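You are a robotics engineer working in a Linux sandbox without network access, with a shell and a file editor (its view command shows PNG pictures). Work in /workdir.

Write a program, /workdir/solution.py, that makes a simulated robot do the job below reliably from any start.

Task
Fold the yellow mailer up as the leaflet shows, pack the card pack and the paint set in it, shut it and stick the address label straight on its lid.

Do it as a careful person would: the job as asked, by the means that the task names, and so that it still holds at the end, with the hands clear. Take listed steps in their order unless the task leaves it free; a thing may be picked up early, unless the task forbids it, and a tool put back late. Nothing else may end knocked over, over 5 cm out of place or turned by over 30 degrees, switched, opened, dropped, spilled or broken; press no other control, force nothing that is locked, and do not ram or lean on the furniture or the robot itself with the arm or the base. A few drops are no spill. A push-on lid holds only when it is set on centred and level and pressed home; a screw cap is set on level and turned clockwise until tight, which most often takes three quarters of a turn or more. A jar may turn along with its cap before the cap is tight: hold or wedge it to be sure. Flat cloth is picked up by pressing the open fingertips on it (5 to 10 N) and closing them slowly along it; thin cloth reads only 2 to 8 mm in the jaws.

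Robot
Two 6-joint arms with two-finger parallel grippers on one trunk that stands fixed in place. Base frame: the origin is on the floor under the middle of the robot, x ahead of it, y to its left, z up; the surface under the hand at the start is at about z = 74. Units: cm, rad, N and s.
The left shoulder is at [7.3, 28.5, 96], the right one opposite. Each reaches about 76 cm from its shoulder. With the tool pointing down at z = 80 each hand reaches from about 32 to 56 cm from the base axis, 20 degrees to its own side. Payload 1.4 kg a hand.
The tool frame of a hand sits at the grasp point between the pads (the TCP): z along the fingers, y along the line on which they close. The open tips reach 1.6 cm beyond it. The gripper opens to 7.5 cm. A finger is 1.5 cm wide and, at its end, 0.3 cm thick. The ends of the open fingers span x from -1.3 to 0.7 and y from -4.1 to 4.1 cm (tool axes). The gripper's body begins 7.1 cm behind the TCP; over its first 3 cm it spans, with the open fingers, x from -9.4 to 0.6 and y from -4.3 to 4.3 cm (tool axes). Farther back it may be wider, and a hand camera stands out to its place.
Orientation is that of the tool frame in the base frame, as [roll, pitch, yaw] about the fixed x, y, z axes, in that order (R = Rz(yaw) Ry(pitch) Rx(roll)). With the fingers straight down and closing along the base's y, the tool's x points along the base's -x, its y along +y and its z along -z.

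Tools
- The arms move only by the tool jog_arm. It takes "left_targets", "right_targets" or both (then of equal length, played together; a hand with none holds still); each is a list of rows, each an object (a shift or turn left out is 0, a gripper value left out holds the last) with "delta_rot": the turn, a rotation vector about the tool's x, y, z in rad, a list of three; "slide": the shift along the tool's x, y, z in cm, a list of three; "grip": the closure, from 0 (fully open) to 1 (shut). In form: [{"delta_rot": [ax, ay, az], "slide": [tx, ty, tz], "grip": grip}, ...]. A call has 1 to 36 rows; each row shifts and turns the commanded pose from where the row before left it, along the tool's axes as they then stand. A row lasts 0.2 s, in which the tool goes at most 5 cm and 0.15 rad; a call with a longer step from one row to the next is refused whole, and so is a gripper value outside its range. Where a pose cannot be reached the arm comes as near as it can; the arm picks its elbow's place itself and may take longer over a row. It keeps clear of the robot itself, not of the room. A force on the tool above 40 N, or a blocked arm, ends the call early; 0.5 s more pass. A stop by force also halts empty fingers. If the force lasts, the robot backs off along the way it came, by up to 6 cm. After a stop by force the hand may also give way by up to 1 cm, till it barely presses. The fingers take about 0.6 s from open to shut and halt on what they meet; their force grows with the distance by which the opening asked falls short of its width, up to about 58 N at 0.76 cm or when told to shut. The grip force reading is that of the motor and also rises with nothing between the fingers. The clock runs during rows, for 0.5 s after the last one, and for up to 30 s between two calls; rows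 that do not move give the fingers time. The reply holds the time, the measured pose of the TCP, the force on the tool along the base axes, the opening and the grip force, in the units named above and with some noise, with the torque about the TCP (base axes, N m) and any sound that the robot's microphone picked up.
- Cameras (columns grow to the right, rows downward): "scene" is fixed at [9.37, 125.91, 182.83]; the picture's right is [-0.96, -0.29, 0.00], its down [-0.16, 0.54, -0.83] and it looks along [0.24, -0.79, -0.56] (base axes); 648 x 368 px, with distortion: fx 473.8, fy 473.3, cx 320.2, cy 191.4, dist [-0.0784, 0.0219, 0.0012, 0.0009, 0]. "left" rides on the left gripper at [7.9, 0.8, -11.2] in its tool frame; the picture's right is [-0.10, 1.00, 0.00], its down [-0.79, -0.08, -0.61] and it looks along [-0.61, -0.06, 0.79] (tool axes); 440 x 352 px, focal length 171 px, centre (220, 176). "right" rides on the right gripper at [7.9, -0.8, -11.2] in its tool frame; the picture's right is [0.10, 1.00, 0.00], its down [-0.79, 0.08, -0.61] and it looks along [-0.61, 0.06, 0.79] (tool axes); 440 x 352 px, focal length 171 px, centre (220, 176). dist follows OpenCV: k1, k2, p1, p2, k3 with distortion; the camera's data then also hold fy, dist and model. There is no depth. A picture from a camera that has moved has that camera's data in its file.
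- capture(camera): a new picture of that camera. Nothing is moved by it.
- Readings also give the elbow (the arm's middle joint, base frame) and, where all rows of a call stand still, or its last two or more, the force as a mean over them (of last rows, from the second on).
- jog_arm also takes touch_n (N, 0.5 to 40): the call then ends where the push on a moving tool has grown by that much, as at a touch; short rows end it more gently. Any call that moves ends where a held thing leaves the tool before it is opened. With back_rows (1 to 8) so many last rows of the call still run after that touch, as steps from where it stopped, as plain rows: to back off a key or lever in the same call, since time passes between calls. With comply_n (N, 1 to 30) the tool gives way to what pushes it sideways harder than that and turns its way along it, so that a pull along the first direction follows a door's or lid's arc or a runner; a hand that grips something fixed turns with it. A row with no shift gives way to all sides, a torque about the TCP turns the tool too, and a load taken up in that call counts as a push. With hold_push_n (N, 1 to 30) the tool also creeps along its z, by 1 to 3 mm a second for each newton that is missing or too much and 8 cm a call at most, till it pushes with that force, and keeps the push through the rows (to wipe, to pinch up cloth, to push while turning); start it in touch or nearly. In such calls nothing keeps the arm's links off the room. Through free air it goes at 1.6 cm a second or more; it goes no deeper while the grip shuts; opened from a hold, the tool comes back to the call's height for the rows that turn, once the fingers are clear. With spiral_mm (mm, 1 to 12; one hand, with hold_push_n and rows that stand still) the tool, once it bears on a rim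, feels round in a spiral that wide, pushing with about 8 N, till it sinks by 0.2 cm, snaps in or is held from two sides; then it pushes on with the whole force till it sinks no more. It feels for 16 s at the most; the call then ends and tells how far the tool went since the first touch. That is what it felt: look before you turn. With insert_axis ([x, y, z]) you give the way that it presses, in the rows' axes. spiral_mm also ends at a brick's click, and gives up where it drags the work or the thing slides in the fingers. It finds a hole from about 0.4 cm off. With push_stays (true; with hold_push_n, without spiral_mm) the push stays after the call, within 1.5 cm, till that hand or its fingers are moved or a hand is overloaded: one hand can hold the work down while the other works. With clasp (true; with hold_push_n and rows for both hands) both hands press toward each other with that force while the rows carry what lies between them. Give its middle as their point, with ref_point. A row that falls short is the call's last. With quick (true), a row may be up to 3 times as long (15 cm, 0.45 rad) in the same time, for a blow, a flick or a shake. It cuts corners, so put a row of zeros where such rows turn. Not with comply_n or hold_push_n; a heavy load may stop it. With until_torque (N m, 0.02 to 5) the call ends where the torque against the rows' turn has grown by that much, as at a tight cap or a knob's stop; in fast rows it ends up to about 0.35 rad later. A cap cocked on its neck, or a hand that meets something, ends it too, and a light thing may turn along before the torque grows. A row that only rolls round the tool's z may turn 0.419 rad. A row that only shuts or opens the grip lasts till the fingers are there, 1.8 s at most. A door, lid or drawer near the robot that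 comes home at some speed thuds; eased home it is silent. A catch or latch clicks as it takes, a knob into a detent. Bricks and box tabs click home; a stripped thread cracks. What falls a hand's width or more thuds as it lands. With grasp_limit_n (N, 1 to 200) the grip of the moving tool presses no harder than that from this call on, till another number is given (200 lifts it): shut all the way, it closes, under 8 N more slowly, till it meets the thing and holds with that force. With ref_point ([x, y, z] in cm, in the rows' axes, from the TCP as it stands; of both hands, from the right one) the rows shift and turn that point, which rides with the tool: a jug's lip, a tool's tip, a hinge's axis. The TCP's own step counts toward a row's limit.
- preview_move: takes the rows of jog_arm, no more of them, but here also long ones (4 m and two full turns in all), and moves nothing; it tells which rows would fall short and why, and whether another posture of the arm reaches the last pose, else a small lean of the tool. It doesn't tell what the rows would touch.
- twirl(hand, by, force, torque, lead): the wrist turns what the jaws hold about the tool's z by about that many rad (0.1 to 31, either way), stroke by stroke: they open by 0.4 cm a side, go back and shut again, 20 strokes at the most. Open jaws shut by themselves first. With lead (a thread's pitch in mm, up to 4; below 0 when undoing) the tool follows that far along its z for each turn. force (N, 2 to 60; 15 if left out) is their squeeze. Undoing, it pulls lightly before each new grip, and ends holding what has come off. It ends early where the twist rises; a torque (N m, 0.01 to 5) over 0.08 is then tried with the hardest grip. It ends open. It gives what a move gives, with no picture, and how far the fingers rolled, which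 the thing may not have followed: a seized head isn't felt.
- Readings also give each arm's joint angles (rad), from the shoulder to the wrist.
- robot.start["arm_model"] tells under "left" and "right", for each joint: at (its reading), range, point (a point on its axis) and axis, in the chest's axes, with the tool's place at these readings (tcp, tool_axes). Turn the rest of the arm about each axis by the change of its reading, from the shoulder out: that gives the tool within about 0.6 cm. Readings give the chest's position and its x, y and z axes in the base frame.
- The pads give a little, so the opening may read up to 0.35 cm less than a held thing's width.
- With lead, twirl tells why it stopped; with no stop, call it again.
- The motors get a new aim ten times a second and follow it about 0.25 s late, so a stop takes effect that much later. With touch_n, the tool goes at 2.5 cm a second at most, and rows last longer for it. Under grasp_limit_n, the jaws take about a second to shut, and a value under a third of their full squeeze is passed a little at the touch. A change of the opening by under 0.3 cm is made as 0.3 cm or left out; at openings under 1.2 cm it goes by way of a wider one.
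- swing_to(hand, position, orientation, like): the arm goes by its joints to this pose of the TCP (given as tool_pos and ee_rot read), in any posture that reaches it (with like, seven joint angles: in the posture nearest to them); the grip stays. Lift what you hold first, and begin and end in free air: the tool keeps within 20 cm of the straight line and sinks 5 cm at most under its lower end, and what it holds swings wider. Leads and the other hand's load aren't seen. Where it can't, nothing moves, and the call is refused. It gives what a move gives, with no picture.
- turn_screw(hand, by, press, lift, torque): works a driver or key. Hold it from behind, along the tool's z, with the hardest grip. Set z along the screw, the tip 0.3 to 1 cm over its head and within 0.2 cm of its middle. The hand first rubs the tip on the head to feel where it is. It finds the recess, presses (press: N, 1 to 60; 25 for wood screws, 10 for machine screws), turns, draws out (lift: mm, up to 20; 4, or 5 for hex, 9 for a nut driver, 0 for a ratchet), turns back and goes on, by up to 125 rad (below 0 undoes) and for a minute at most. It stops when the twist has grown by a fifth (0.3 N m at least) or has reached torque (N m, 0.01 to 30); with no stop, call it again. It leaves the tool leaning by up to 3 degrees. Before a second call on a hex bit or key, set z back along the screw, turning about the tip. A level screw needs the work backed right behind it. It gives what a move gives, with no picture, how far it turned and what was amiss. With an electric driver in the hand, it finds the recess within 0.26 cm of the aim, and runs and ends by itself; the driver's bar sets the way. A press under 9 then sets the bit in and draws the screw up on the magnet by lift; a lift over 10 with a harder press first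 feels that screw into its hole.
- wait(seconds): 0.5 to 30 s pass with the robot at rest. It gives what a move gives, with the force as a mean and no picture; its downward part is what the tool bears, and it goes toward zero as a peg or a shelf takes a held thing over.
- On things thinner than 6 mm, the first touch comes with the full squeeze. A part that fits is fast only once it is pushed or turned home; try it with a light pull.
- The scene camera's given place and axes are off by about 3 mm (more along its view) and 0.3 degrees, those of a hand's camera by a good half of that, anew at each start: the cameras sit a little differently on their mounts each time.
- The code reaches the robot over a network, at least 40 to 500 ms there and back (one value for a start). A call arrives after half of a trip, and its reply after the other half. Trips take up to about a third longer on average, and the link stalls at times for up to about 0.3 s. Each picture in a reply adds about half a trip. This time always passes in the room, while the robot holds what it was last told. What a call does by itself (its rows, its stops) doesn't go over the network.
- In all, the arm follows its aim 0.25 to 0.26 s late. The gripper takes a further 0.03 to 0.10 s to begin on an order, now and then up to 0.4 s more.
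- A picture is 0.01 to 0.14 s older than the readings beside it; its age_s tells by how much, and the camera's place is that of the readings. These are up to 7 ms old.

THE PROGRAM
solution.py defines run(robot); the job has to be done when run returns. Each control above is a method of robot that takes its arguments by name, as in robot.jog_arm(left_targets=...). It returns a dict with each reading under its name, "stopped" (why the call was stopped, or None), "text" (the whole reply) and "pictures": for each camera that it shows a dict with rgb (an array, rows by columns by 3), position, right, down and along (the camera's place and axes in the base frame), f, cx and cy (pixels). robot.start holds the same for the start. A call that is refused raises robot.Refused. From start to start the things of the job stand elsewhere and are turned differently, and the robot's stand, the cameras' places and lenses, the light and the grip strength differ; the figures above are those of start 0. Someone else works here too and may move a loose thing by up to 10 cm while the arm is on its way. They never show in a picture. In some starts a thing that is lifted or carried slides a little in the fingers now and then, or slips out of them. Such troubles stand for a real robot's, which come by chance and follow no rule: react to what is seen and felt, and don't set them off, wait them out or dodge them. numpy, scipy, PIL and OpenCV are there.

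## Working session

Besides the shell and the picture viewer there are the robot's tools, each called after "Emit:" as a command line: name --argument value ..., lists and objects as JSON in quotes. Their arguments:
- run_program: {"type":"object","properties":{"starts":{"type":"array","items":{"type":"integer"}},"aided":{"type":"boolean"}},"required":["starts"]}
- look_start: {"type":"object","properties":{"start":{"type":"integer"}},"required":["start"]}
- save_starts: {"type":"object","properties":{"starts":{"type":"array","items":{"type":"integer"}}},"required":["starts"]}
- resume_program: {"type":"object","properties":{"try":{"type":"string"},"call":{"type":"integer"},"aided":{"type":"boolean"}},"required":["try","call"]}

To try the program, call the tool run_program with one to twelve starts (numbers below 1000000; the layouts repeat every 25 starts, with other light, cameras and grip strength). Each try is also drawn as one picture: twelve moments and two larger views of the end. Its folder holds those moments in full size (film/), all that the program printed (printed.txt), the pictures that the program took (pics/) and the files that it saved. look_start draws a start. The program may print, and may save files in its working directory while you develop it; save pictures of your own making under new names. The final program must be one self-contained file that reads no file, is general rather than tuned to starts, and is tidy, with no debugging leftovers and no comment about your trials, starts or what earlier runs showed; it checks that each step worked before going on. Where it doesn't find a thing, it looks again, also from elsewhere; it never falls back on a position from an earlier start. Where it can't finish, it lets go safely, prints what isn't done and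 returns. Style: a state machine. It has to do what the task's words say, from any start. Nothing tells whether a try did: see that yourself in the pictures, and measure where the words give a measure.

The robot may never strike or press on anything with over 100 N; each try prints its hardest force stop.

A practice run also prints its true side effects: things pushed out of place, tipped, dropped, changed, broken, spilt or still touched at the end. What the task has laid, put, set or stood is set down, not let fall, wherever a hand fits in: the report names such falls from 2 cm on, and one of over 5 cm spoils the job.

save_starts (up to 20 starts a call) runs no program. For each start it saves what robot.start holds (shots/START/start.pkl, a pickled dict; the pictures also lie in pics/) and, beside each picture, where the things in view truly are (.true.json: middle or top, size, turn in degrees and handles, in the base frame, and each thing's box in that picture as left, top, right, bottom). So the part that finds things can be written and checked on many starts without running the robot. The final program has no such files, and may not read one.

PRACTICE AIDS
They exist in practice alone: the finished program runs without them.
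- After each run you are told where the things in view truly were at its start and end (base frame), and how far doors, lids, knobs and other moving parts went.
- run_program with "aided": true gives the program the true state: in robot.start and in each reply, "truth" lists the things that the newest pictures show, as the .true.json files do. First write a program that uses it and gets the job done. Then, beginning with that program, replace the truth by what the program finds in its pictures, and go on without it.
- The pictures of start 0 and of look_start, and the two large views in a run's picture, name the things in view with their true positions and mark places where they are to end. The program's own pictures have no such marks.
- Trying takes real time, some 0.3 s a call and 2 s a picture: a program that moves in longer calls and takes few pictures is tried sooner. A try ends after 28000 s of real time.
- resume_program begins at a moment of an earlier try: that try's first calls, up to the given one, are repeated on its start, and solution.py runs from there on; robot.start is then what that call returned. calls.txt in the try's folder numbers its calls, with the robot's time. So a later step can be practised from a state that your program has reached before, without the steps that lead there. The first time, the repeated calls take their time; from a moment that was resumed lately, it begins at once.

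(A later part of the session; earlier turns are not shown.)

```bash
cd /workdir; sed -n '330,533p' src/d_fold.py
```

```text
        finally:
            self.mailer = real

    # -- holding the mailer down

    def plan_hold(self, hand, beside=None):
        """The heel on a finished side wall, or else shut fingers on the base, out of the way that the other hand will go."""
        side, partner, states = -hand.side, None, [self.mailer]
        if beside:
            poses, openings, mailers = zip(*beside.keys)
            partner, states = arm_balls(side, np.array(poses), np.array(openings)), states + list(mailers[::-2])
        if ('outer', side) in self.locked:
            touching, opening = [*product(SIDE_PARTS, [side]), 'table'], 3
            holds = [(self.over_wall(side, LOOSE, y, 0, slant), abs(slant - 48) / 20) for y, slant in WALL_HOLDS]
        else:
            touching, opening, holds = ['table'], 0, []
            for x, y, ahead, inward, roll in product((3, 5.5), (-1, 2.2), (0, 0.3, 0.6), (0.3, 0.6, 0.9), ROLLS):
                R = aim(vec(ahead, inward * side, -1), turn(Z, roll) @ -X)
                M = tip_at(R, apply(self.mailer.place, (x * side, y, 0.4)))
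                holds.append((M, np.hypot(ahead, inward - 0.6) + 0.1 * x))
        ways = []
        for M, cost in holds:
            keys = [(shifted(M, opening / 3 * Z), opening, state) for state in states]
            ways.append(Way(hand, [(hover(M), opening, self.mailer)] + keys, inv(self.mailer.place) @ M, cost))
        return self.choose(ways, touching, 'hold the mailer down', partner=partner)

    def steadied(self, hand, plan, *arguments):
        """A way for a hand from a planning method, with the other hand holding the mailer clear of it."""
        holder = self.other(hand)
        holding, holder.busy = holder.busy, None
        try:
            beside = plan(*arguments)
        finally:
            holder.busy = holding
        if holding:
            with suppress(NoRoom):
                way = plan(*arguments)
                if way.cost < beside.cost + 0.4:
                    return way
            self.lift_off(holder)
        try:
            way = self.plan_hold(holder, beside)
        except NoRoom:
            way = self.plan_hold(holder)
        self.arrive(way)
        M = self.mailer.place @ way.settings
        self.move(holder, hover(M, 4.5), hover(M, 0.7), shifted(M, 0.7 * Z), speed=1.5)
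        self.hold(holder, M)
        return plan(*arguments)

    def hold(self, hand, M):
        """Press with shut fingers, or with open ones astride a wall; a squeeze would lever its tabs out."""
        if hand.target.opening:
            self.move(hand, Target(shifted(M, 0.4 * Z), LOOSE), Target(M, LOOSE), bearing(M, LOOSE, 14), loose=True)
        else:
            self.move(hand, M, pressing(M, 0, -16 * Z), loose=True, grasp_limit_n=12)
        hand.busy = True

    def lift_off(self, hand):
        if hand.busy:
            (M, opening, _), hand.busy = hand.target, None
            gape = Target(M, 3 * (hand.opening > 0.5))
            self.move(hand, Target(M, opening), gape, gape, hover(M, 0.7), hover(M), loose=True)

    # -- sweeping a flap round with shut fingers

    def behind(self, mailer, name, stance, spot):
        """Shut fingers that just touch the outer face of a flap, their tips near a spot of it."""
        flap, index, (pointing, lean, roll) = mailer.flap(name), NAMES.index(name), stance
        away = outward(flap)
        R = aim(pointing - lean * away, turn(Z, roll) @ -X)
        upright = abs(flap[2, 0]) < 0.5
        radius = spot[1] - 0.06 * max(90 - mailer.angles[name], 0) * upright
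        M, shifts = tip_at(R, apply(flap, (spot[0], radius, 0))), np.arange(0, 8, 0.05)
        balls = apply(M, HAND_BALLS[:FINGERS, :3]) + shifts[:, None, None] * away
        gaps = panel_gaps(mailer.frames[index], balls, index)[:, 0] - RADII[:FINGERS]
        return shifted(M, shifts[gaps.min(1) < 0].max(initial=0) * away)

    def swept(self, name, angle):
        """The mailer with a flap pushed to an angle; a wall gives a little when its ear is pushed."""
        parent = PANELS[name][0]
        give = np.clip((angle - 90) / 60, 0, 1) * {'base': 0, 'lid': 12 + self.mailer.angles['lid']}.get(parent, 8)
        return self.mailer.but({name: angle, parent: self.mailer.angles[parent] - give})

    def plan_sweep(self, name, hand, angle, spot):
        """An ear jams on the table if its wall is pushed over, so the fingers lean to touch it low down."""
        lean = 0.42 * (kind(name) == 'front ear' and 'front' not in self.locked)
        states = [self.swept(name, a) for a in np.linspace(self.mailer.angles[name] - 14, angle, 5)]
        ways = []
        for ahead, inward, roll in product((0, 0.2, 0.4, 0.6), (0, 0.2, 0.4, 0.6), ROLLS):
            stance = vec(ahead, -inward * hand.side, -1), lean, roll
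            keys = [(self.behind(state, name, stance, spot), 0, state) for state in states]
            halfway = [self.swept(name, a) for a in (40, 70, 95) if lean]
            stand_off = max((-apply(inv(state.flap(name)) @ self.behind(state, name, stance, spot), TIP * Z)[2]
                             for state in halfway), default=0)
            cost = np.hypot(ahead, inward - 0.2) + (6 * max(stand_off - 0.4, 0) if lean else 0.6 * abs(sind(roll)))
            ways.append(Way(hand, [(shifted(keys[0][0], 5 * Z), 0, self.mailer)] + keys, (stance, spot, angle), cost))
        return self.choose(ways, [name, 'table'], 'sweep a flap round')

    def sweep(self, name, way):
        hand, (stance, spot, angle) = way.hand, way.settings
        self.arrive(way)
        begin = self.mailer.angles[name]
        rest = max(0.58 * angle, begin)

        def at(a, rest):
            state = self.swept(name, a)
            force = YIELD * LENGTH[name] * np.clip((a - rest) / (7 + 0.42 * a), 0, 1) / spot[1] * 100
            return pressing(self.behind(state, name, stance, spot), 0, force * state.flap(name)[:3, 2])

        start = at(begin - 14, begin)
        self.move(hand, shifted(start.pose, 4 * Z), start, *(at(a, begin) for a in span(begin, angle, 12)))
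        self.wait(1)
        self.move(hand, *(at(a, rest) for a in span(angle, rest - 12, 18)[1:]), shifted(at(rest - 12, rest).pose, 6 * Z))

    # -- rolling a side wall over

    def cup(self, side, outer, bent, lean, slack, slant, y):
        """Jaws round a side wall: one fingertip on the inner wall, the other `slack` cm outside the outer wall."""
        rim = np.clip((bent - 135) * 1.3, 0, 90)
        mailer = self.mailer.but({('outer', side): outer, ('rim', side): rim, ('inner', side): bent - rim})
        R = mailer.flap(('outer', side), 0)[:3, :3] @ turn(X, -lean) @ turn(Y, slant * side) @ aim(-Z, side * X)
        touch = apply(mailer.flap(('inner', side)), (-y * side, 3.5, -CARD / 2))
        corner, across = mailer.flap(('rim', side))[:3, 3], side * R[:, 1]
        normal = -mailer.flap(('outer', side))[:3, 2]
        opening = max(across @ (touch - corner), normal @ (corner - touch) / -(normal @ across)) + CARD / 2 + slack
        opening = np.clip(opening, 0.6, OPEN)
        return tip_at(R, touch, side * opening / 2), opening, mailer

    def cup_path(self, side, stance, step):
        (slant, lean), outer = stance, self.mailer.angles['outer', side]
        bent = self.mailer.angles['rim', side] + self.mailer.angles['inner', side]
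        stages = np.array([(outer, bent - 22, lean, 1.5, slant, 0.5), (outer + 10, 88, lean, 0.6, slant, 0.5),
                           (74, 96, lean, 0, slant, 0.5), (89, 100, min(lean, 42), 0, slant, 0.5),
                           (89, 130, 24, 0, max(slant, 40), 1), (89, 150, 8, 0, max(slant, 44), 1.5)])
        keys = [self.cup(side, *stage) for stage in graded(stages, step)]
        return [(back_off(keys[0][0], 5), keys[0][1], self.mailer)] + keys

    def over_wall(self, side, opening, y, lift=0, slant=48):
        """Jaws deep over a rolled wall, the outer finger on it and the hand's heel `lift` cm over the rim."""
        z = 7.17 + lift + (HEEL[2] - TIP + 0.1) * cosd(slant) + HEEL[0] * sind(slant)
        R = self.mailer.flap(('outer', side), 0)[:3, :3] @ turn(Y, slant * side) @ aim(-Z, side * X)
        return tip_at(R, apply(self.mailer.place, (side * (9.45 - opening / 2), y, z)))

    def plan_roll(self, hand, side):
        ways = []
        for stance in product((20, 28, 35, 42), (50, 42, 35)):
            keys = self.cup_path(side, stance, 1)
            keys.append((self.over_wall(side, 2.5, 3.4, 1.7), 2.5, keys[-1][2]))
            ways.append(Way(hand, keys, stance, abs(stance[0] - 35) / 50 + (50 - stance[1]) / 15))
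        return self.choose(ways, ['table', *product(SIDE_PARTS, [side])], 'roll a side wall')

    def follow(self, hand, keys):
        """Take the fingertips along a path against the card's spring, pushing harder where they lag."""
        self.move(hand, *(Target(*key[:2]) for key in keys[:2]), grasp_limit_n=200)
        self.settle(hand, 0.2)
        force = np.zeros(3)
        for i in range(2, len(keys), 2):
            self.move(hand, *(pressing(M, opening, force) for M, opening, _ in keys[i:i + 2]), loose=True)
            lag = apply(hand.target.pose, TIP * Z) - hand.tip()
            self.expect(np.linalg.norm(lag) < 2.6, 'the card does not give way')
            force = np.clip(force + 2 * lag, (-3, -3, -7), (3, 3, 2))

    def roll(self, side, way):
        """Stand the outer wall up, fold the inner wall down over the ears and squeeze it till the rim gives."""
        hand = way.hand
        self.arrive(way)
        self.follow(hand, self.cup_path(side, way.settings, 0.25))
        self.mailer = self.mailer.but(dict(zip(product(SIDE_PARTS, [side]), SPRUNG_BACK)))
        for _ in range(8):
            self.move(hand, *[pressing(self.over_wall(side, 1, 1.5, 1.8), 0, -5 * Z)] * 4, loose=True)
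            if hand.opening < 1.05:
                return
        raise Trouble('the side wall does not close')

    def seat(self, hand, side):
        """Bend the rim with the heel of the hand, squeeze the tabs over their slots and press them in.

        A back wall that the other hand holds has to stand just short of the rim's end."""
        def press(opening, most):
            self.jaws(hand, opening)
            for _ in range(8):
                if -hand.target.push[2] < most - 2 and self.clicks == clicks:
                    self.play({hand: [bearing(M, opening, min(8 - hand.target.push[2], most))]})
            self.wait(0.5)

        clicks = self.clicks
        self.move(hand, Target(hand.pose, hand.opening), Target(hand.pose, 1.7), loose=True)
        for most, y, aside, back in SEATINGS:
            if 'back' not in self.locked:
                self.lead(self.other(hand), [{'back': back}], press=9)
            M = shifted(self.over_wall(side, 1, y), aside * side * self.mailer.place[:3, 0])
            self.move(hand, Target(shifted(M, 1.4 * Z), 3.4), bearing(M, 3.4, 2), speed=0.6, loose=True)
            press(3.4, most)
            M = shifted(M, (0.3 - aside) * side * self.mailer.place[:3, 0])
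            self.move(hand, bearing(M, 3.4, 1), loose=True)
            for opening in (1.02, 0, 1.6):
                if self.clicks == clicks:
                    press(opening, most)
                    self.expect(hand.opening > 0.5, 'the side wall is not between the fingers')
            self.move(hand, Target(M, 1.6), loose=True)
            if self.clicks > clicks:
                return
        raise Trouble('the tabs do not click')
```

```bash
cd /workdir; sed -n '495,560p;603,657p' runs/079_start129/out.txt | grep -v "^ tab" | cut -c1-170
```

```text
== CK 541 roll the first side wall over t=875 Ri=73 Rr=24 Lfe=-10 Ro=47 Rbe=88 fr=79 Rfe=85 Li=67 ba=92 Lbe=68
#542 876s l [-9.9 3.2 3.3] m[0.07 0.09 -0.06] 2.1° F [-0 1 6] o0.19 lag6.0/0.20 ba=84 |box -0.1 0.0 -0.1 5° t0 
 > roll a side wall right (35, 50) cost 1.0 k7 Rw/finger12:2.1 table/cam:4.4
#543 879s r [17.2 -2.5 8.7] m[-0.03 -0.1 0.08] 0.4° F [1 1 0] o5.09 |box -0.1 0.0 -0.1 5° t0 
 LOOK #545 879s cpu1.1 fit 0.37 off -0.33 0.09 0.3° | ba=84 Rfe=85 Ro=47 Rr=24 Ri=73 Lfe=-10 Lbe=68 Li=67 | ERR Ri 59>59(73) Rr 40>40(24) 
#546 882s r [14.1 0.6 6.3] m[-0.01 0.12 0.27] 0.4° F [1 -2 2] o5.09 
#547 883s r [14.1 0.6 6.2] m[0.02 0.1 0.18] 0.4° F [-0 0 2] o5.09 
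#548 883s r [14.1 0.6 6.1] m[-0.04 0.07 0.06] 0.2° F [0 -0 -0] o5.09 
#549 885s r [13 0.4 6.1] m[-0.09 -0.15 -0.09] 0.3° F [0 0 -0] o4.79 
#550 886s r [12.1 0.5 6.2] m[0.13 -0.03 -0.06] 0.2° F [1 1 0] o4.48 Ro=51 
#551 887s r [10.8 0.8 6.1] m[0.26 0.28 -0.02] 0.9° F [1 -1 2] o4.22 Ro=62 
#552 888s r [9.3 0.6 5.8] m[0.11 0.13 0.05] 0.4° F [2 -2 2] o4.22 Ro=78 
#553 889s r [8.5 0.6 5.3] m[0.1 0.07 -0.07] 0.6° F [2 -1 -1] o4.52 Ri=77 Ro=86 Rfe=88 
#554 890s r [8 0.6 4.8] m[0.28 0.11 -0.14] 0.7° F [2 -1 1] o4.86 Rr=26 Ro=89 Ri=81 
#555 891s r [7.9 0.5 4.4] m[0.1 -0.3 -0.19] 0.6° F [3 -2 -1] o3.91 Lbe=69 Rr=31 Ri=93 Rfe=91 Rbe=90 
#556 892s r [8.1 0.4 4 ] m[-0.01 -0.56 -0.23] 1.0° F [3 -4 1] o3.08 Rr=35 Ri=106 |box 0.0 -0.2 -0.1 -2° t0 
#557 893s r [8.4 1.2 4 ] m[0.19 -0.09 -0.02] 0.2° F [3 -3 -0] o2.55 Rr=36 Ri=113 
#559 896s l [-9.2 3.8 3.2] m[0.05 0 -0.09] 2.4° F [-0 2 6] o0.23 lag6.7/0.22 Lbe=66 Ri=116 Rr=39 Rfe=90 |box 0.5 0.4 -0.1 2° t0 
#559 896s r [8.8 1.7 4 ] m[0.38 0.19 0.21] 1.0° F [1 0 0] o2.13 |box 0.5 0.4 -0.1 2° t0 stopped in row 2 (right hand): the held thing left the tool; the commanded 
#560 897s r [8.7 1.6 4 ] m[0.3 0.12 0.2 ] 0.8° F [6 -5 1] o2.13 lag3.0/0.10 |box 0.5 0.4 -0.1 2° t0 
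#561 899s r [9.1 1.6 3.9] m[0.17 0.14 0.28] 1.4° F [3 -0 10] o0.84 lag4.0/0.12 Ri=124 Rr=55 Ro=90 |box 0.4 0.4 -0.1 2° t0 
#562 900s r [9 1.8 4 ] m[-0.09 0.12 0.13] 0.4° F [1 -1 1] o1.71 Ri=122 Rr=42 |box 0.6 0.4 -0.1 2° t0 
#563 902s l [-9.6 2.8 3.2] m[0.56 -0.18 -0.04] 2.0° F [1 2 6] o0.19 lag6.9/0.23 Lbe=63 |box 0.4 -0.1 -0.1 5° t0 
#564 904s r [8.5 3.4 2.1] m[-0.77 -0.02 0.32] 1.8° F [-0 -2 6] o3.46 Ri=114 ba=87 |box 0.4 0.0 -0.1 6° t0 
#566 905s r [8.4 3.4 2.1] m[-0.83 -0.01 0.34] 2.0° F [-2 -2 12] o3.42 lag5.9/0.17 |box 0.4 0.0 -0.1 6° t0 
#567 906s r [8.3 3.4 2.1] m[-0.92 -0.04 0.27] 2.1° F [-1 -1 17] o3.42 lag9.7/0.29 Ri=104 Rr=53 |box 0.4 0.0 -0.1 6° t0 
#568 907s r [8.4 3 1.7] m[-0.88 -0.36 -0.12] 2.3° F [-3 -1 25] o3.42 lag13.0/0.40 Ri=97 Ro=89 Rr=60 |box 0.4 0.0 -0.1 6° t0 
#570 910s r [8.4 3.4 2 ] m[-0.84 0.02 0.18] 2.0° F [-0 -3 7] o3.46 Ri=93 Rr=63 |box 0.4 0.0 -0.1 6° t0 
#572 912s r [9 3.6 2 ] m[-0.26 0.15 0.24] 2.2° F [3 -1 13] o0.95 lag5.2/0.16 Ri=116 |box 0.3 0.0 -0.1 6° t0 
#574 914s l [-9.9 3 3.1] m[0.26 0.01 -0.05] 1.7° F [-0 1 7] o0.19 lag6.4/0.22 Lbe=64 |box -0.1 0.1 0.0 5° t0 
#574 914s r [8.7 3.5 2 ] m[-0.5 0.09 0.21] 3.7° F [1 -0 2] o0.84 |box -0.1 0.1 0.0 5° t0 stopped in row 1 (right hand): the held thing left the tool; the commanded 
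#575 915s r [8.7 3.5 2 ] m[-0.51 0.13 0.22] 3.0° F [3 -3 9] o0.84 lag4.4/0.14 |box -0.1 0.1 0.0 5° t0 
#576 916s r [8.7 3.4 2 ] m[-0.51 0.01 0.21] 2.5° F [3 -3 14] o0.87 lag8.2/0.23 |box -0.1 0.1 0.0 5° t0 
#577 917s r [8.6 3.4 2.1] m[-0.61 0.01 0.26] 2.6° F [2 -2 19] o0.87 lag11.9/0.36 |box -0.1 0.1 -0.1 5° t0 
#583 923s r [8.7 3.4 1.8] m[-0.55 -0.03 -0 ] 0.7° F [-0 -1 2] o1.60 Ro=90 Rfe=91 |box -0.1 0.1 -0.1 4° t0 
#584 924s l [-9.9 3 3.1] m[0.24 0.02 -0.11] 1.7° F [-2 -1 9] o0.23 lag6.4/0.22 |box -0.1 0.1 -0.1 4° t0 
#585 926s r [8.2 3.1 1.9] m[-0.35 -0.31 0.09] 1.4° F [-1 -1 6] o3.34 Rr=56 Rfe=89 |box -0.1 0.1 -0.1 4° t0 
#587 928s r [8.1 3.1 1.9] m[-0.46 -0.3 0.1 ] 1.2° F [0 -1 12] o3.34 lag5.5/0.16 Ri=95 Ro=89 Rr=65 |box -0.1 0.1 -0.1 4° t0 
#588 929s r [8.1 3.1 1.8] m[-0.47 -0.31 -0.03] 1.3° F [-2 -1 18] o3.34 lag9.2/0.28 Ri=85 Rr=76 |box -0.1 0.1 -0.1 4° t0 
#589 930s r [8.2 2.8 1.5] m[-0.38 -0.57 -0.31] 1.0° F [-2 -0 25] o3.34 lag12.6/0.39 Ri=82 Rr=79 |box -0.1 0.1 -0.1 5° t0 
#590 930s r [8.2 2.7 1.1] m[-0.31 -0.71 -0.65] 1.2° F [-1 0 26] o3.34 lag13.6/0.43 Ri=80 Rr=81 |box -0.1 0.1 -0.1 5° t0 
#592 933s r [8.3 3.4 1.8] m[-0.92 0.03 0 ] 1.8° F [-4 -1 3] o3.34 Ri=84 Rr=77 |box -0.1 0.1 -0.1 5° t0 
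#594 937s l [-9.9 3 3.1] m[0.24 0.03 -0.1 ] 1.7° F [-1 2 7] o0.19 lag6.3/0.22 Ri=111 Rr=69 |box -0.1 0.0 0.0 4° t0 
#595 938s r [8.8 3.5 1.9] m[-0.45 0.06 0.07] 2.2° F [0 1 8] o0.87 lag4.6/0.13 |box -0.1 0.0 -0.1 4° t0 
#596 939s r [8.7 3.4 1.9] m[-0.53 0.03 0.11] 2.3° F [-1 1 14] o0.87 lag8.4/0.25 |box -0.1 0.0 -0.1 4° t0 
#597 940s r [8.8 3.2 1.8] m[-0.48 -0.2 0.02] 2.4° F [-1 3 19] o0.87 lag11.9/0.37 |box -0.1 0.0 -0.1 4° t0 
#598 940s r [8.7 3.1 1.5] m[-0.54 -0.34 -0.31] 2.6° F [1 0 25] o0.87 lag14.0/0.44 |box -0.1 0.0 -0.1 4° t0 
#604 947s r [8.6 3.5 1.9] m[-0.6 0.06 0.08] 1.4° F [-1 -1 1] o1.60 Ri=101 Rr=72 |box -0.1 0.0 -0.1 4° t0 
#605 948s l [-10.2 3.6 3.5] m[-0.04 0.49 0.19] 2.6° F [-1 0 0] o0.19 Lbe=67 |box -0.1 0.4 0.1 3° t2 stopped in row 1 (right hand): the held thing left the tool; the comma
Could not roll the first side wall over: stopped in row 1 (right hand): the held thing left the tool; the commanded pose is now the measured one.
#606 950s r [8.2 3.8 2.2] m[-0.29 0.18 0.21] 0.8° F [-1 1 0] o7.49 Lbe=65 Ro=86 Ri=82 Rr=56 ba=85 |box 0.1 0.3 0.0 4° t1 
#607 952s r [9.1 -1.9 6.2] m[0.38 -0.25 -0.43] 0.9° F [-1 1 -2] o7.49 Lbe=68 Ri=71 Rfe=84 Rr=43 Ro=58 Rbe=87 |box 0.3 -0.9 0.2 0° t1 
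#608 953s l [-9.3 2.4 3 ] m[0.26 -0.64 -0.35] 1.9° F [1 0 1] o3.00 Lbe=73 Ri=66 Rr=40 Ro=50 ba=49 |box -3.4 -6.3 -0.1 -28° t0 
#609 955s l [-11.9 -2.5 7.3] m[-0.13 -0.74 -0.62] 2.1° F [2 1 -1] o3.00 Lbe=67 |box -3.4 -6.4 -0.1 -27° t0 
#610 957s l [-29.7 -4.9 18.9] m[-0.14 0.25 -0.55] 2.4° F [0 -2 -2] o0.00 |box -3.4 -6.4 -0.1 -27° t0 
#611 961s r [29.7 -10 19.5] m[0.25 0.26 0.03] 1.1° F [1 2 2] o0.00 |box -3.4 -6.4 -0.1 -27° t0 
 LOOK #613 961s cpu1.8 fit 0.45 off -0.02 0.18 -0.2° | Rbe=87 Rr=40 Ri=66 Lfe=-10 Lbe=67 Li=67 | ERR Lbe 67>75(67) ?Rfe12 
#614 966s l [3.4 -3.4 10 ] m[0.35 -0.07 0.05] 0.3° F [-2 -1 -0] o0.00 
== CK 657 roll the first side wall over t=1029 Ri=66 Rr=40 Lfe=-10 Ro=49 Rbe=88 fr=79 Rfe=85 Li=67 ba=92 Lbe=72
#658 1030s l [-9.8 3.2 3.4] m[0.04 0.2 0.06] 2.0° F [-0 1 5] o0.19 lag6.0/0.20 ba=84 |box -0.2 0.1 -0.1 4° t0 
 > roll a side wall right (35, 50) cost 1.4 k7 Rfe/cam:2.4 table/cam:4.4
#659 1033s r [16.6 -2.4 8.2] m[0.12 -0.04 -0.09] 0.3° F [1 1 1] o5.24 |box -0.2 0.1 -0.1 4° t0 
 LOOK #661 1033s cpu1.1 fit 0.07 off -0.29 -0.08 0.3° | ba=84 Rfe=85 Ro=49 Rr=40 Ri=66 Lfe=-10 Lbe=73 Li=67 | ERR  
#662 1036s r [13.4 0.4 5.6] m[-0.09 -0.06 -0.14] 0.3° F [-0 -2 2] o5.24 
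#663 1037s r [12.5 0.7 6.1] m[-0.1 0.16 0.04] 0.5° F [-0 1 -2] o4.79 
#664 1038s r [11.8 0.4 6 ] m[0.02 -0.12 -0.24] 0.5° F [1 -0 -2] o4.48 
#665 1039s r [10.3 0.5 6.2] m[-0.07 -0.01 0.02] 0.1° F [2 -2 3] o4.48 Ro=65 
#666 1040s r [9.4 0.6 5.9] m[0.24 0.11 0.17] 0.8° F [2 -1 1] o4.48 Ro=75 
#667 1041s r [8.7 0.5 5.4] m[0.27 -0 -0.05] 0.6° F [2 0 -0] o4.48 Ro=83 Rfe=88 
#668 1042s r [8 0.5 4.9] m[0.32 -0.05 -0.06] 0.5° F [3 -1 -1] o4.79 Ro=89 Rfe=90 Rbe=90 
#669 1043s r [7.9 0.3 4.3] m[0.08 -0.4 -0.25] 0.9° F [2 -0 -0] o4.03 Rr=48 Lbe=74 Ri=77 Rfe=93 
#670 1044s r [8.1 0.5 4 ] m[0.03 -0.53 -0.22] 0.9° F [2 -1 -2] o3.15 Rr=53 Ri=88 
#671 1045s r [8.4 1.3 4.1] m[0.2 0.02 0.05] 0.3° F [3 -2 0] o2.62 lag3.0/0.09 Lbe=72 Ri=96 
#673 1048s l [-9.1 3.8 3.3] m[0.04 0.09 -0.03] 2.0° F [-0 3 7] o0.23 lag6.7/0.23 Lbe=70 Rr=49 Ri=104 Rfe=89 |box 0.5 0.5 -0.1 2° t0 
#673 1048s r [8.8 1.7 4.2] m[0.41 0.22 0.34] 1.2° F [0 -0 -1] o2.28 |box 0.5 0.5 -0.1 2° t0 stopped in row 2 (right hand): the held thing left the tool; the commanded 
#674 1049s r [8.7 1.8 4.2] m[0.3 0.31 0.33] 1.0° F [4 -3 -0] o2.32 |box 0.5 0.5 -0.1 3° t0 
#675 1051s r [9.2 1.5 4.1] m[0.23 0.01 0.52] 1.3° F [2 -0 8] o0.80 lag3.5/0.10 Rr=56 Ri=123 |box 0.4 0.4 -0.1 2° t0 
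#676 1052s r [9.1 1.6 4.2] m[-0.05 0.13 0.05] 0.5° F [-2 2 -1] o1.75 Rr=48 Ri=115 |box 0.5 0.4 -0.1 2° t0 
#677 1053s l [-9.4 2.9 3.2] m[0.59 -0.03 -0.01] 1.9° F [0 2 9] o0.19 lag6.9/0.23 Lbe=67 Rr=50 |box 0.4 0.1 0.0 4° t0 
#678 1055s r [8.8 3.1 2 ] m[-0.49 -0.25 0.18] 1.2° F [-0 -3 8] o3.38 Ri=101 Rr=60 |box 0.4 0.1 -0.1 5° t0 
#680 1057s r [8.7 3.2 1.9] m[-0.57 -0.21 0.14] 1.4° F [2 -5 15] o3.34 lag5.5/0.16 Ri=98 Rr=63 |box 0.4 0.1 -0.1 5° t0 
#681 1058s r [8.6 3.1 1.9] m[-0.64 -0.29 0.07] 1.4° F [1 -4 22] o3.34 lag9.1/0.27 Ri=95 Rr=67 |box 0.4 0.1 -0.1 5° t0 
#682 1059s r [8.8 2.7 1.3] m[-0.47 -0.7 -0.54] 2.0° F [0 -4 28] o3.34 lag12.1/0.38 Ri=91 Rr=70 |box 0.4 0.1 -0.1 5° t0 
#684 1061s r [8.7 3.2 1.8] m[-0.53 -0.18 0.05] 1.4° F [0 -4 5] o3.34 Ri=86 Rr=74 |box 0.4 0.1 -0.1 5° t0 
#686 1064s r [9.1 3.3 1.9] m[-0.14 -0.1 0.09] 1.4° F [-0 -4 13] o1.10 lag4.8/0.14 |box 0.4 0.2 -0.1 5° t0 
#687 1065s r [9.1 3.3 1.9] m[-0.19 -0.09 0.12] 1.3° F [0 -3 19] o1.10 lag8.6/0.26 |box 0.4 0.2 -0.1 5° t0 
#688 1066s r [9.2 2.9 1.4] m[-0.02 -0.49 -0.41] 1.9° F [0 -3 26] o1.06 lag11.6/0.36 |box 0.4 0.2 -0.1 5° t0 
#694 1072s r [9.1 3.4 1.9] m[-0.19 -0.05 0.08] 1.5° F [2 -4 4] o1.60 |box 0.3 0.2 -0.1 5° t0 
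#695 1073s l [-9.5 2.9 3.1] m[0.48 -0.05 -0.07] 1.7° F [-1 -0 11] o0.19 lag6.8/0.23 |box 0.3 0.2 -0.1 5° t0 
#696 1075s r [8.2 3.4 2 ] m[-0.38 0.03 0.22] 0.9° F [-0 -1 6] o3.42 Ri=95 Rr=62 ba=88 |box 0.3 0.2 -0.1 5° t0 
#698 1077s r [8 3.5 2 ] m[-0.52 0.08 0.18] 1.2° F [1 -0 11] o3.38 lag5.6/0.17 Ri=85 Rr=72 |box 0.3 0.2 -0.1 5° t0 
#699 1078s r [8.1 3.5 1.9] m[-0.46 0.05 0.1 ] 1.5° F [-3 1 16] o3.38 lag9.2/0.29 Ri=78 Rr=79 |box 0.3 0.2 -0.1 5° t0 
#700 1079s r [8.1 3.4 1.8] m[-0.45 -0.04 0.05] 1.6° F [-3 -0 23] o3.38 lag12.7/0.41 Ri=76 Rr=81 |box 0.3 0.2 -0.1 5° t0 
#701 1080s r [8.2 3.2 1.4] m[-0.37 -0.23 -0.42] 1.2° F [-3 1 26] o3.38 lag13.7/0.45 |box 0.3 0.2 -0.1 5° t0 
#703 1082s r [8.3 3.7 2.1] m[-0.93 0.26 0.27] 2.1° F [-3 2 -1] o3.38 Ri=87 Rr=70 |box 0.4 0.2 -0.1 5° t0 
#705 1084s r [9.1 3.6 2 ] m[-0.12 0.23 0.17] 0.8° F [-2 3 5] o1.06 lag4.4/0.14 |box 0.3 0.2 -0.1 5° t0 
#706 1085s r [9 3.6 2 ] m[-0.24 0.23 0.23] 1.3° F [-4 2 13] o1.03 lag8.2/0.26 |box 0.3 0.2 -0.1 5° t0 
#707 1086s r [9 3.3 1.8] m[-0.21 -0.07 0.03] 1.3° F [-1 1 23] o1.03 lag11.5/0.38 Ri=107 Rr=73 |box 0.3 0.2 -0.1 5° t0 
#708 1086s r [9.2 3.2 1.4] m[-0.05 -0.19 -0.38] 0.8° F [-1 1 25] o1.06 lag13.0/0.43 Ri=105 Rr=75 |box 0.3 0.2 -0.1 5° t0 
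  SOUND #710 heard: click, click
#712 1092s r [9 3.5 1.8] m[-0.21 0.11 0.02] 1.3° F [-1 -1 0] o1.60 Ri=98 |box 0.3 0.2 -0.1 5° t0 
#713 1094s l [-10.2 2.6 2.8] m[-0.23 -0.3 -0.4 ] 0.5° F [1 -1 0] o3.00 |box 0.3 0.2 -0.1 5° t0 
#714 1095s l [-11.8 -2.8 7.2] m[-0.12 -0.52 -0.36] 1.7° F [1 2 -1] o3.00 |box 0.3 0.2 -0.1 5° t0 
#715 1097s r [9 3.3 1.8] m[-0.27 -0.07 -0.01] 1.0° F [-0 -2 17] o1.29 lag7.2/0.23 Rr=82 |box 0.3 0.2 -0.1 5° t0 
 LOOK #717 1097s cpu0.3 fit -0.04 off 0.46 0.19 -1.1° | Lfe=-10 Lbe=67 Li=67 | ERR  
== CK 717 make room to fold the second side t=1097 Ri=98 Rr=82 Lfe=-10 Ro=90 Rbe=90 fr=79 Rfe=90 Li=67 ba=88 Lbe=67
```

```bash
cd /workdir; sed -n 1,100p src/e_pack.py; sed -n 1,115p src/c_spot.py | grep -n "def \|\"\"\"" 
```

```text
# ---------------------------------------------------------------- packing and shutting

BERTHS = {'card pack': 3.0, 'paint set': -3.5}
SHOVE = 2.0    # how far the box slides away while its tuck flap is creased


class Packer(Folder):
    """Lays the goods in the box and shuts its lid."""

    def berth(self, name):
        return self.mailer.place @ pose(turn(Z, 90), (BERTHS[name], 0.9, CARD))

    def plan_pack(self, name):
        """A grip across an item. The hand has to slant to fit in front of the upright lid.

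        Near the robot it picks with less slant and the item pivots as it lands; far off it leans outward."""
        ways, width = [], SIZES[name][1]

        def across(slant, lean):
            R = turn(X, lean) @ aim(vec(sind(slant), 0, -cosd(slant)), -X)
            return tip_at(R, (-0.2, 0, 0.25 + 0.7 * sind(slant) + 2.2 * abs(sind(lean))))

        for slant, lean, end in product((34, 29, 39, 20, 10, 2, -6), (0, 6, -6, 12, -12), (0, 180)):
            grip, hold = pose(turn(Z, end)) @ across(slant, lean), across(max(slant, 29), lean)
            here, there = self.things[name] @ grip, self.berth(name) @ hold
            keys = [(shifted(back_off(here, 4), 2 * Z), OPEN), (here, OPEN), (shifted(there, 9 * Z), width), (there, width)]
            ways += [Way(hand, [key + (self.mailer,) for key in keys], (grip, hold), abs(slant - 34) / 20 + abs(lean) / 9)
                     for hand in self.hands.values()]
        return self.choose(ways, ['table', 'board', *GOODS], 'take the ' + name)

    def approach(self, name, way):
        """Bring a hand to a thing and find that thing again from there."""
        self.arrive(way)
        M, certain = self.notice(name, self.things[name])
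        if not certain or distance(M, self.things[name])[0] > 2:
            self.astray.add(name)
            raise Trouble('the %s is not where it was' % name)
        self.note(name, M)

    def take_up(self, name, hand, grip, balls):
        """Note that a hand carries a thing; `balls` cover it in its own frame."""
        self.carried[hand] = name, grip, self.things.pop(name) @ grip
        self.obstacles.pop(name, None)
        hand.cargo = np.c_[apply(inv(grip), balls), np.full(len(balls), 2)]

    def hand_over(self, hand, M=None):
        """Note that a hand carries nothing any more, and what it had lies below it."""
        name, grip, _ = self.carried.pop(hand)
        hand.cargo, M = np.zeros((0, 4)), hand.pose @ inv(grip) if M is None else M
        self.things[name] = flat_pose(*M[:2, 3], yaw_of(M), self.levels(name, M[:3, 3])[0])

    def pick(self, name, way):
        hand, (grip, _), width = way.hand, way.settings, SIZES[name][1]
        self.approach(name, way)
        M = self.things[name] @ grip
        self.move(hand, shifted(M, 2.5 * Z))
        self.settle(hand)
        self.move(hand, M, speed=0.8)
        self.jaws(hand, 0, grasp_limit_n=30)
        self.clench(hand)
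        self.expect(abs(hand.opening - width) < 0.6, 'the %s is not between the fingers' % name)
        self.take_up(name, hand, grip, list(product((-3, 0, 3), (-width / 4, width / 4), [0.9])))
        self.move(hand, shifted(M, 3.5 * Z))

    def set_down(self, hand, M, hold):
        self.move(hand, shifted(M, 2.5 * Z), speed=1.2)
        self.settle(hand, 0.2)
        self.move(hand, shifted(M, -0.2 * Z), pressing(M, 0, -4 * Z), speed=0.7)
        width = hand.opening
        self.hand_over(hand, M @ inv(hold))
        self.jaws(hand, width + 0.9)
        self.move(hand, Target(M, width + 0.9), back_off(M, 2.5), shifted(back_off(M, 7), 4 * Z))

    def stow(self, name, hand, hold):
        """Set the item in the jaws down in its berth; `hold` is the tool's pose in the item's frame."""
        ahead = self.mailer.place[:3, 1]
        self.travel(hand, shifted(self.berth(name) @ hold, 9 * Z - 4 * ahead))
        self.look()
        M = self.berth(name) @ hold
        above = shifted(M, 8 * Z - 0.8 * ahead)
        (self.move if distance(above, hand.pose)[0] < 5 else self.travel)(hand, above)
        self.set_down(hand, M, hold)

    def plan_tuck(self):
        """Nothing holds the box, so the jaws must close nearly in line with the flap."""
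        stories = [[{'lid': -6, 'tuck': angle}] for angle in (94, 86, 78)]
        return self.plan_pinch('tuck', self.hands.values(), (0, 2.5, -2.5), stories, slants=(0, 15, -15), bends=(10, 18))

    def crease_tuck(self, way):
        """Lead the tuck flap forward, then open the jaws and take it on with the upper fingertip."""
        hand = way.hand
        self.pinch('tuck', way)
        self.lead(hand, way.settings[-1], press=5)
        M, flap, begin = hand.target.pose, self.mailer.flap('tuck'), self.mailer.angles['tuck']
        spot, upper = apply(inv(flap) @ M, TIP * Z) - CARD / 2 * Z, -np.sign(M[:3, 1] @ flap[:3, 2])
        hand.busy = None

        def at(angle, share, force):
9:def solid(size):
10:    """Corners of a box that stands on the origin."""
14:def likeness(view, name, mailer):
15:    """How much each pixel has the colour of a thing: white, teal, or more orange than the mailer."""
27:def without_holes(layer):
33:def from_above(view, layer, z):
34:    """A layer of a picture, laid out on a level grid of centimetres."""
38:def outline_step(view, layer, corners, offsets):
39:    """How much higher a layer is just inside a convex shape's outline than outside, and the outline's length."""
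51:def spot(views, name, mailer, z, area, hint=None):
52:    """A thing that lies at a height within an area of the grid: how much of its outline shows, and its pose."""
55:    def overlap(x):
58:    def steps(x, offsets):
62:    def sharpness(x):
78:def in_sight(mailer, eye, points):
83:def visibility(view, mailer, points):
84:    """How well a view shows each of some points: from near by, from above and with nothing in between."""
91:def presence(views, name, mailer, M):
92:    """The share of a thing's top that has its colour where it is expected; None if that place is out of sight."""
103:def round_about(M, reach):
104:    """Weights on the grid that fall off with the distance from a pose, if there is one."""
108:def free_table(views):
109:    """Where the table's mat begins in front of the robot, and how far back its middle is bare."""
```

```bash
cd /workdir; for f in runs/07[5679]_*/out.txt; do awk '/CK.*stick the label/{on=1} on&&/^#/{last=$0} on&&/jaws 0.00>/{print substr(FILENAME,6,12), substr(last,1,75), $0; on=0}' $f; done | cut -c1-150 | awk '{$2="";$3="";print}' | head -60; grep -h "left the tool" runs/07[5-9]_*/{out,printed}.txt 2>/dev/null | grep "Could not" | cut -c1-110 | sort | uniq -c
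```

```text
075_start72/   l [-20.5 7.3 8.4] m[-0.06 -0.05 0.04] 0.2° F [-1 -3 0] o6.49 tab 8.57 0.25 #747 jaws 0.00>0.03 grip 22 Fz 0
075_start74/   l [-36.8 4.2 8.2] m[-0.06 -0.02 -0.17] 0.1° F [-1 -1 1] o6.49 tab 8.57 0.23 #639 jaws 0.00>0.02 grip 43 Fz 0
075_start75/   l [-21.9 -11 8 ] m[-0.02 -0.12 -0.22] 0.3° F [1 -1 3] o6.50 tab 8.58 0.18 #783 jaws 0.00>1.07 grip 27 Fz 12
075_start77/   l [-27.2 -2.8 8.4] m[-0.06 0.09 -0.04] 0.2° F [-1 -2 2] o6.51 tab 8.59 0.25 #715 jaws 0.00>0.04 grip 6 Fz 1
075_start79/   l [-37.6 -10.3 8.6] m[0 -0.08 0 ] 0.1° F [0 -1 1] o6.52 tab 8.58 0.23 #792 jaws 0.00>0.06 grip 15 Fz 3
075_start83/   l [-36.3 -13.3 8.2] m[0.05 0.03 -0.08] 0.4° F [1 2 1] o6.54 tab nan nan #671 jaws 0.00>0.03 grip 36 Fz 0
076_start80/   l [-23.9 -0.3 8.4] m[0.16 0.21 0.01] 0.8° F [-0 1 1] o0.76 tab 8.58 0.08 #765 jaws 0.00>0.04 grip 6 Fz 1
076_start84/   l [-25.5 0.9 8.4] m[0.34 0.05 -0.04] 0.7° F [0 0 3] o0.90 tab 8.57 0.10 #795 jaws 0.00>0.02 grip 56 Fz 2
076_start89/   l [-24.1 -1.7 8.2] m[0.26 -0.06 -0.16] 0.5° F [-0 -1 1] o0.74 |b tab 8.58 0.07 #922 jaws 0.00>0.05 grip 10 Fz 1
076_start91/   l [-26.8 -9.8 8.3] m[-0.27 -0.61 -0.09] 1.1° F [-1 -6 7] o0.86 tab 8.58 0.07 #810 jaws 0.00>0.03 grip 54 Fz 12
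076_start92/   l [-39.1 -10.5 8.3] m[0.04 -0.07 -0.25] 0.8° F [2 -1 1] o0.86 |b tab nan nan #854 jaws 0.00>0.02 grip 59 Fz -0
076_start93/   l [-22.3 -6.8 8.2] m[0.13 -0.02 -0.15] 0.6° F [1 0 1] o0.89 tab 8.57 0.06 #719 jaws 0.00>0.01 grip 58 Fz 1
076_start95/   l [-24.5 -6 8.3] m[-0 -0.24 -0.1 ] 0.7° F [1 -1 1] o0.76 tab 8.57 0.08 #786 jaws 0.00>0.04 grip 6 Fz 4
077_start100   l [-29.8 -8.6 8.1] m[-0.22 -0.43 -0.22] 1.0° F [-1 -7 10] o0.78 | tab 8.57 0.08 #622 jaws 0.00>0.06 grip 3 Fz 3
077_start101   l [-28.1 -2.7 8.3] m[0.19 0.11 -0.1 ] 0.7° F [0 0 2] o1.04 tab 8.59 0.11 #639 jaws 0.00>0.04 grip 33 Fz 4
077_start102   l [-30.2 4.1 8.3] m[-0.08 -0.07 -0.1 ] 0.6° F [-0 -0 1] o0.77 tab 8.58 0.08 #697 jaws 0.00>0.03 grip 50 Fz 2
077_start103   l [-28.6 -19.2 8.5] m[0.01 0.12 -0.07] 0.3° F [0 0 1] o0.76 tab nan nan #676 jaws 0.00>0.05 grip 7 Fz 1
077_start104   l [-36.9 -8.2 8.3] m[0.28 0.01 -0.26] 1.1° F [-2 -1 0] o0.71 tab nan nan #736 jaws 0.00>0.05 grip 12 Fz 1
077_start105   l [-26.4 0.9 8.4] m[-0.02 -0.14 -0.04] 0.3° F [1 0 1] o0.72 tab 8.58 0.08 #605 jaws 0.00>0.04 grip 11 Fz 2
077_start106   l [-31 -7 8.2] m[-0.21 -0.11 -0.17] 0.8° F [-2 -1 2] o0.76 tab 8.57 0.05 #741 jaws 0.00>0.02 grip 56 Fz 7
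077_start107   l [-28.4 3.6 7.9] m[-0.08 -0.54 -0.45] 1.2° F [0 -2 2] o0.90 tab 8.58 0.07 #655 jaws 0.00>0.03 grip 40 Fz 0
077_start96/   l [-32.6 3.1 8.5] m[0.03 -0.1 0.1 ] 0.4° F [0 -1 2] o0.75 tab 8.57 0.10 #696 jaws 0.00>0.06 grip 9 Fz 2
077_start97/   l [-28.1 -0.2 8.3] m[0.08 0.17 -0.07] 0.4° F [-0 -1 1] o0.78 tab 8.59 0.05 #662 jaws 0.00>0.03 grip 55 Fz 2
077_start98/   l [-29.8 0.9 8.3] m[-0.01 -0.11 -0.07] 0.5° F [-1 -0 1] o0.85 tab 8.58 0.08 #659 jaws 0.00>0.01 grip 57 Fz 1
077_start99/   l [-33.8 2.5 8.8] m[-0.19 0.13 0.41] 0.7° F [0 -3 3] o0.73 |box tab 8.57 0.19 #622 jaws 0.00>0.03 grip 10 Fz 3
079_start120   l [-29.1 -7.2 8.5] m[-0.04 0.15 0.15] 0.3° F [1 0 1] o0.70 tab 8.57 0.09 #644 jaws 0.00>0.05 grip 12 Fz 2
079_start121   l [-31.9 2.2 7.6] m[0.23 -1.07 -0.85] 2.6° F [3 -6 7] o0.95 tab 8.58 0.16 #678 jaws 0.00>0.03 grip 33 Fz 1
079_start122   l [-23 6.1 8.2] m[-0.07 -0.48 -0.23] 1.1° F [1 -5 5] o0.68 tab 8.57 0.07 #643 jaws 0.00>0.05 grip 10 Fz 4
079_start123   l [-29.4 0 8.2] m[0.17 -0.02 -0.21] 1.2° F [-0 -0 2] o0.83 tab 8.59 0.06 #664 jaws 0.00>0.02 grip 57 Fz 1
079_start124   l [-35.9 -0.2 7.5] m[-0.09 -0.91 -0.88] 2.2° F [-0 -4 3] o0.84 tab 8.58 0.18 #658 jaws 0.00>0.01 grip 55 Fz 2
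079_start125   l [-29 -10.5 8.2] m[0.03 -0.07 -0.18] 0.5° F [0 -1 1] o0.81 tab 8.58 0.06 #715 jaws 0.00>0.00 grip 0 Fz 1
079_start125   l [-28.7 -8.9 7.4] m[-0.36 -1.01 -0.98] 2.5° F [-1 -1 1] o1.38 tab 8.58 0.06 #760 jaws 0.00>1.35 grip 27 Fz 3
079_start126   l [-28.8 -3.8 8.4] m[-0.08 -0.14 -0.04] 0.5° F [1 0 1] o0.98 tab 8.57 0.10 #581 jaws 0.00>0.03 grip 42 Fz 3
079_start127   l [-29.5 -0.6 8.5] m[0.1 0.15 0.15] 0.4° F [-1 -1 2] o0.77 tab 8.57 0.05 #639 jaws 0.00>0.05 grip 5 Fz 0
079_start128   l [-31.1 -14.8 8.5] m[-0.06 -0.07 -0.02] 0.5° F [-1 0 2] o0.86 tab 8.57 0.09 #720 jaws 0.00>0.03 grip 54 Fz 1
079_start129   l [-38.3 -7.7 8.7] m[0.2 0.03 0.2 ] 1.2° F [-0 -1 1] o0.76 tab nan nan #948 jaws 0.00>0.04 grip 9 Fz 2
079_start130   l [-24.7 0.8 8.1] m[-0.11 -0.88 -0.33] 1.8° F [2 -4 4] o0.65 tab 8.57 0.05 #767 jaws 0.00>0.04 grip 18 Fz 6
079_start131   l [-29.8 -5.5 8.1] m[-0.32 0.03 -0.22] 0.4° F [0 -1 1] o0.70 tab 8.57 0.09 #745 jaws 0.00>0.03 grip 14 Fz 1
      1 Could not crease the left inner wall: stopped in row 2 (right hand): the held thing left the tool; the command
      1 Could not make room to crease: stopped in row 2 (left hand): the held thing left the tool; the commanded pose 
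      1 Could not pack the card pack: stopped in row 2 (right hand): the held thing left the tool; the commanded pose 
      1 Could not roll the first side wall over: stopped in row 1 (right hand): the held thing left the tool; the comm
      1 Could not roll the first side wall over: stopped in row 2 (right hand): the held thing left the tool; the comm
      1 Could not roll the first side wall over: stopped in row 4 (right hand): the held thing left the tool; the comm
      1 Could not stick the label on: stopped in row 11 (left hand): the held thing left the tool; the commanded pose 
      1 Could not stick the label on: stopped in row 12 (left hand): the held thing left the tool; the commanded pose 
```

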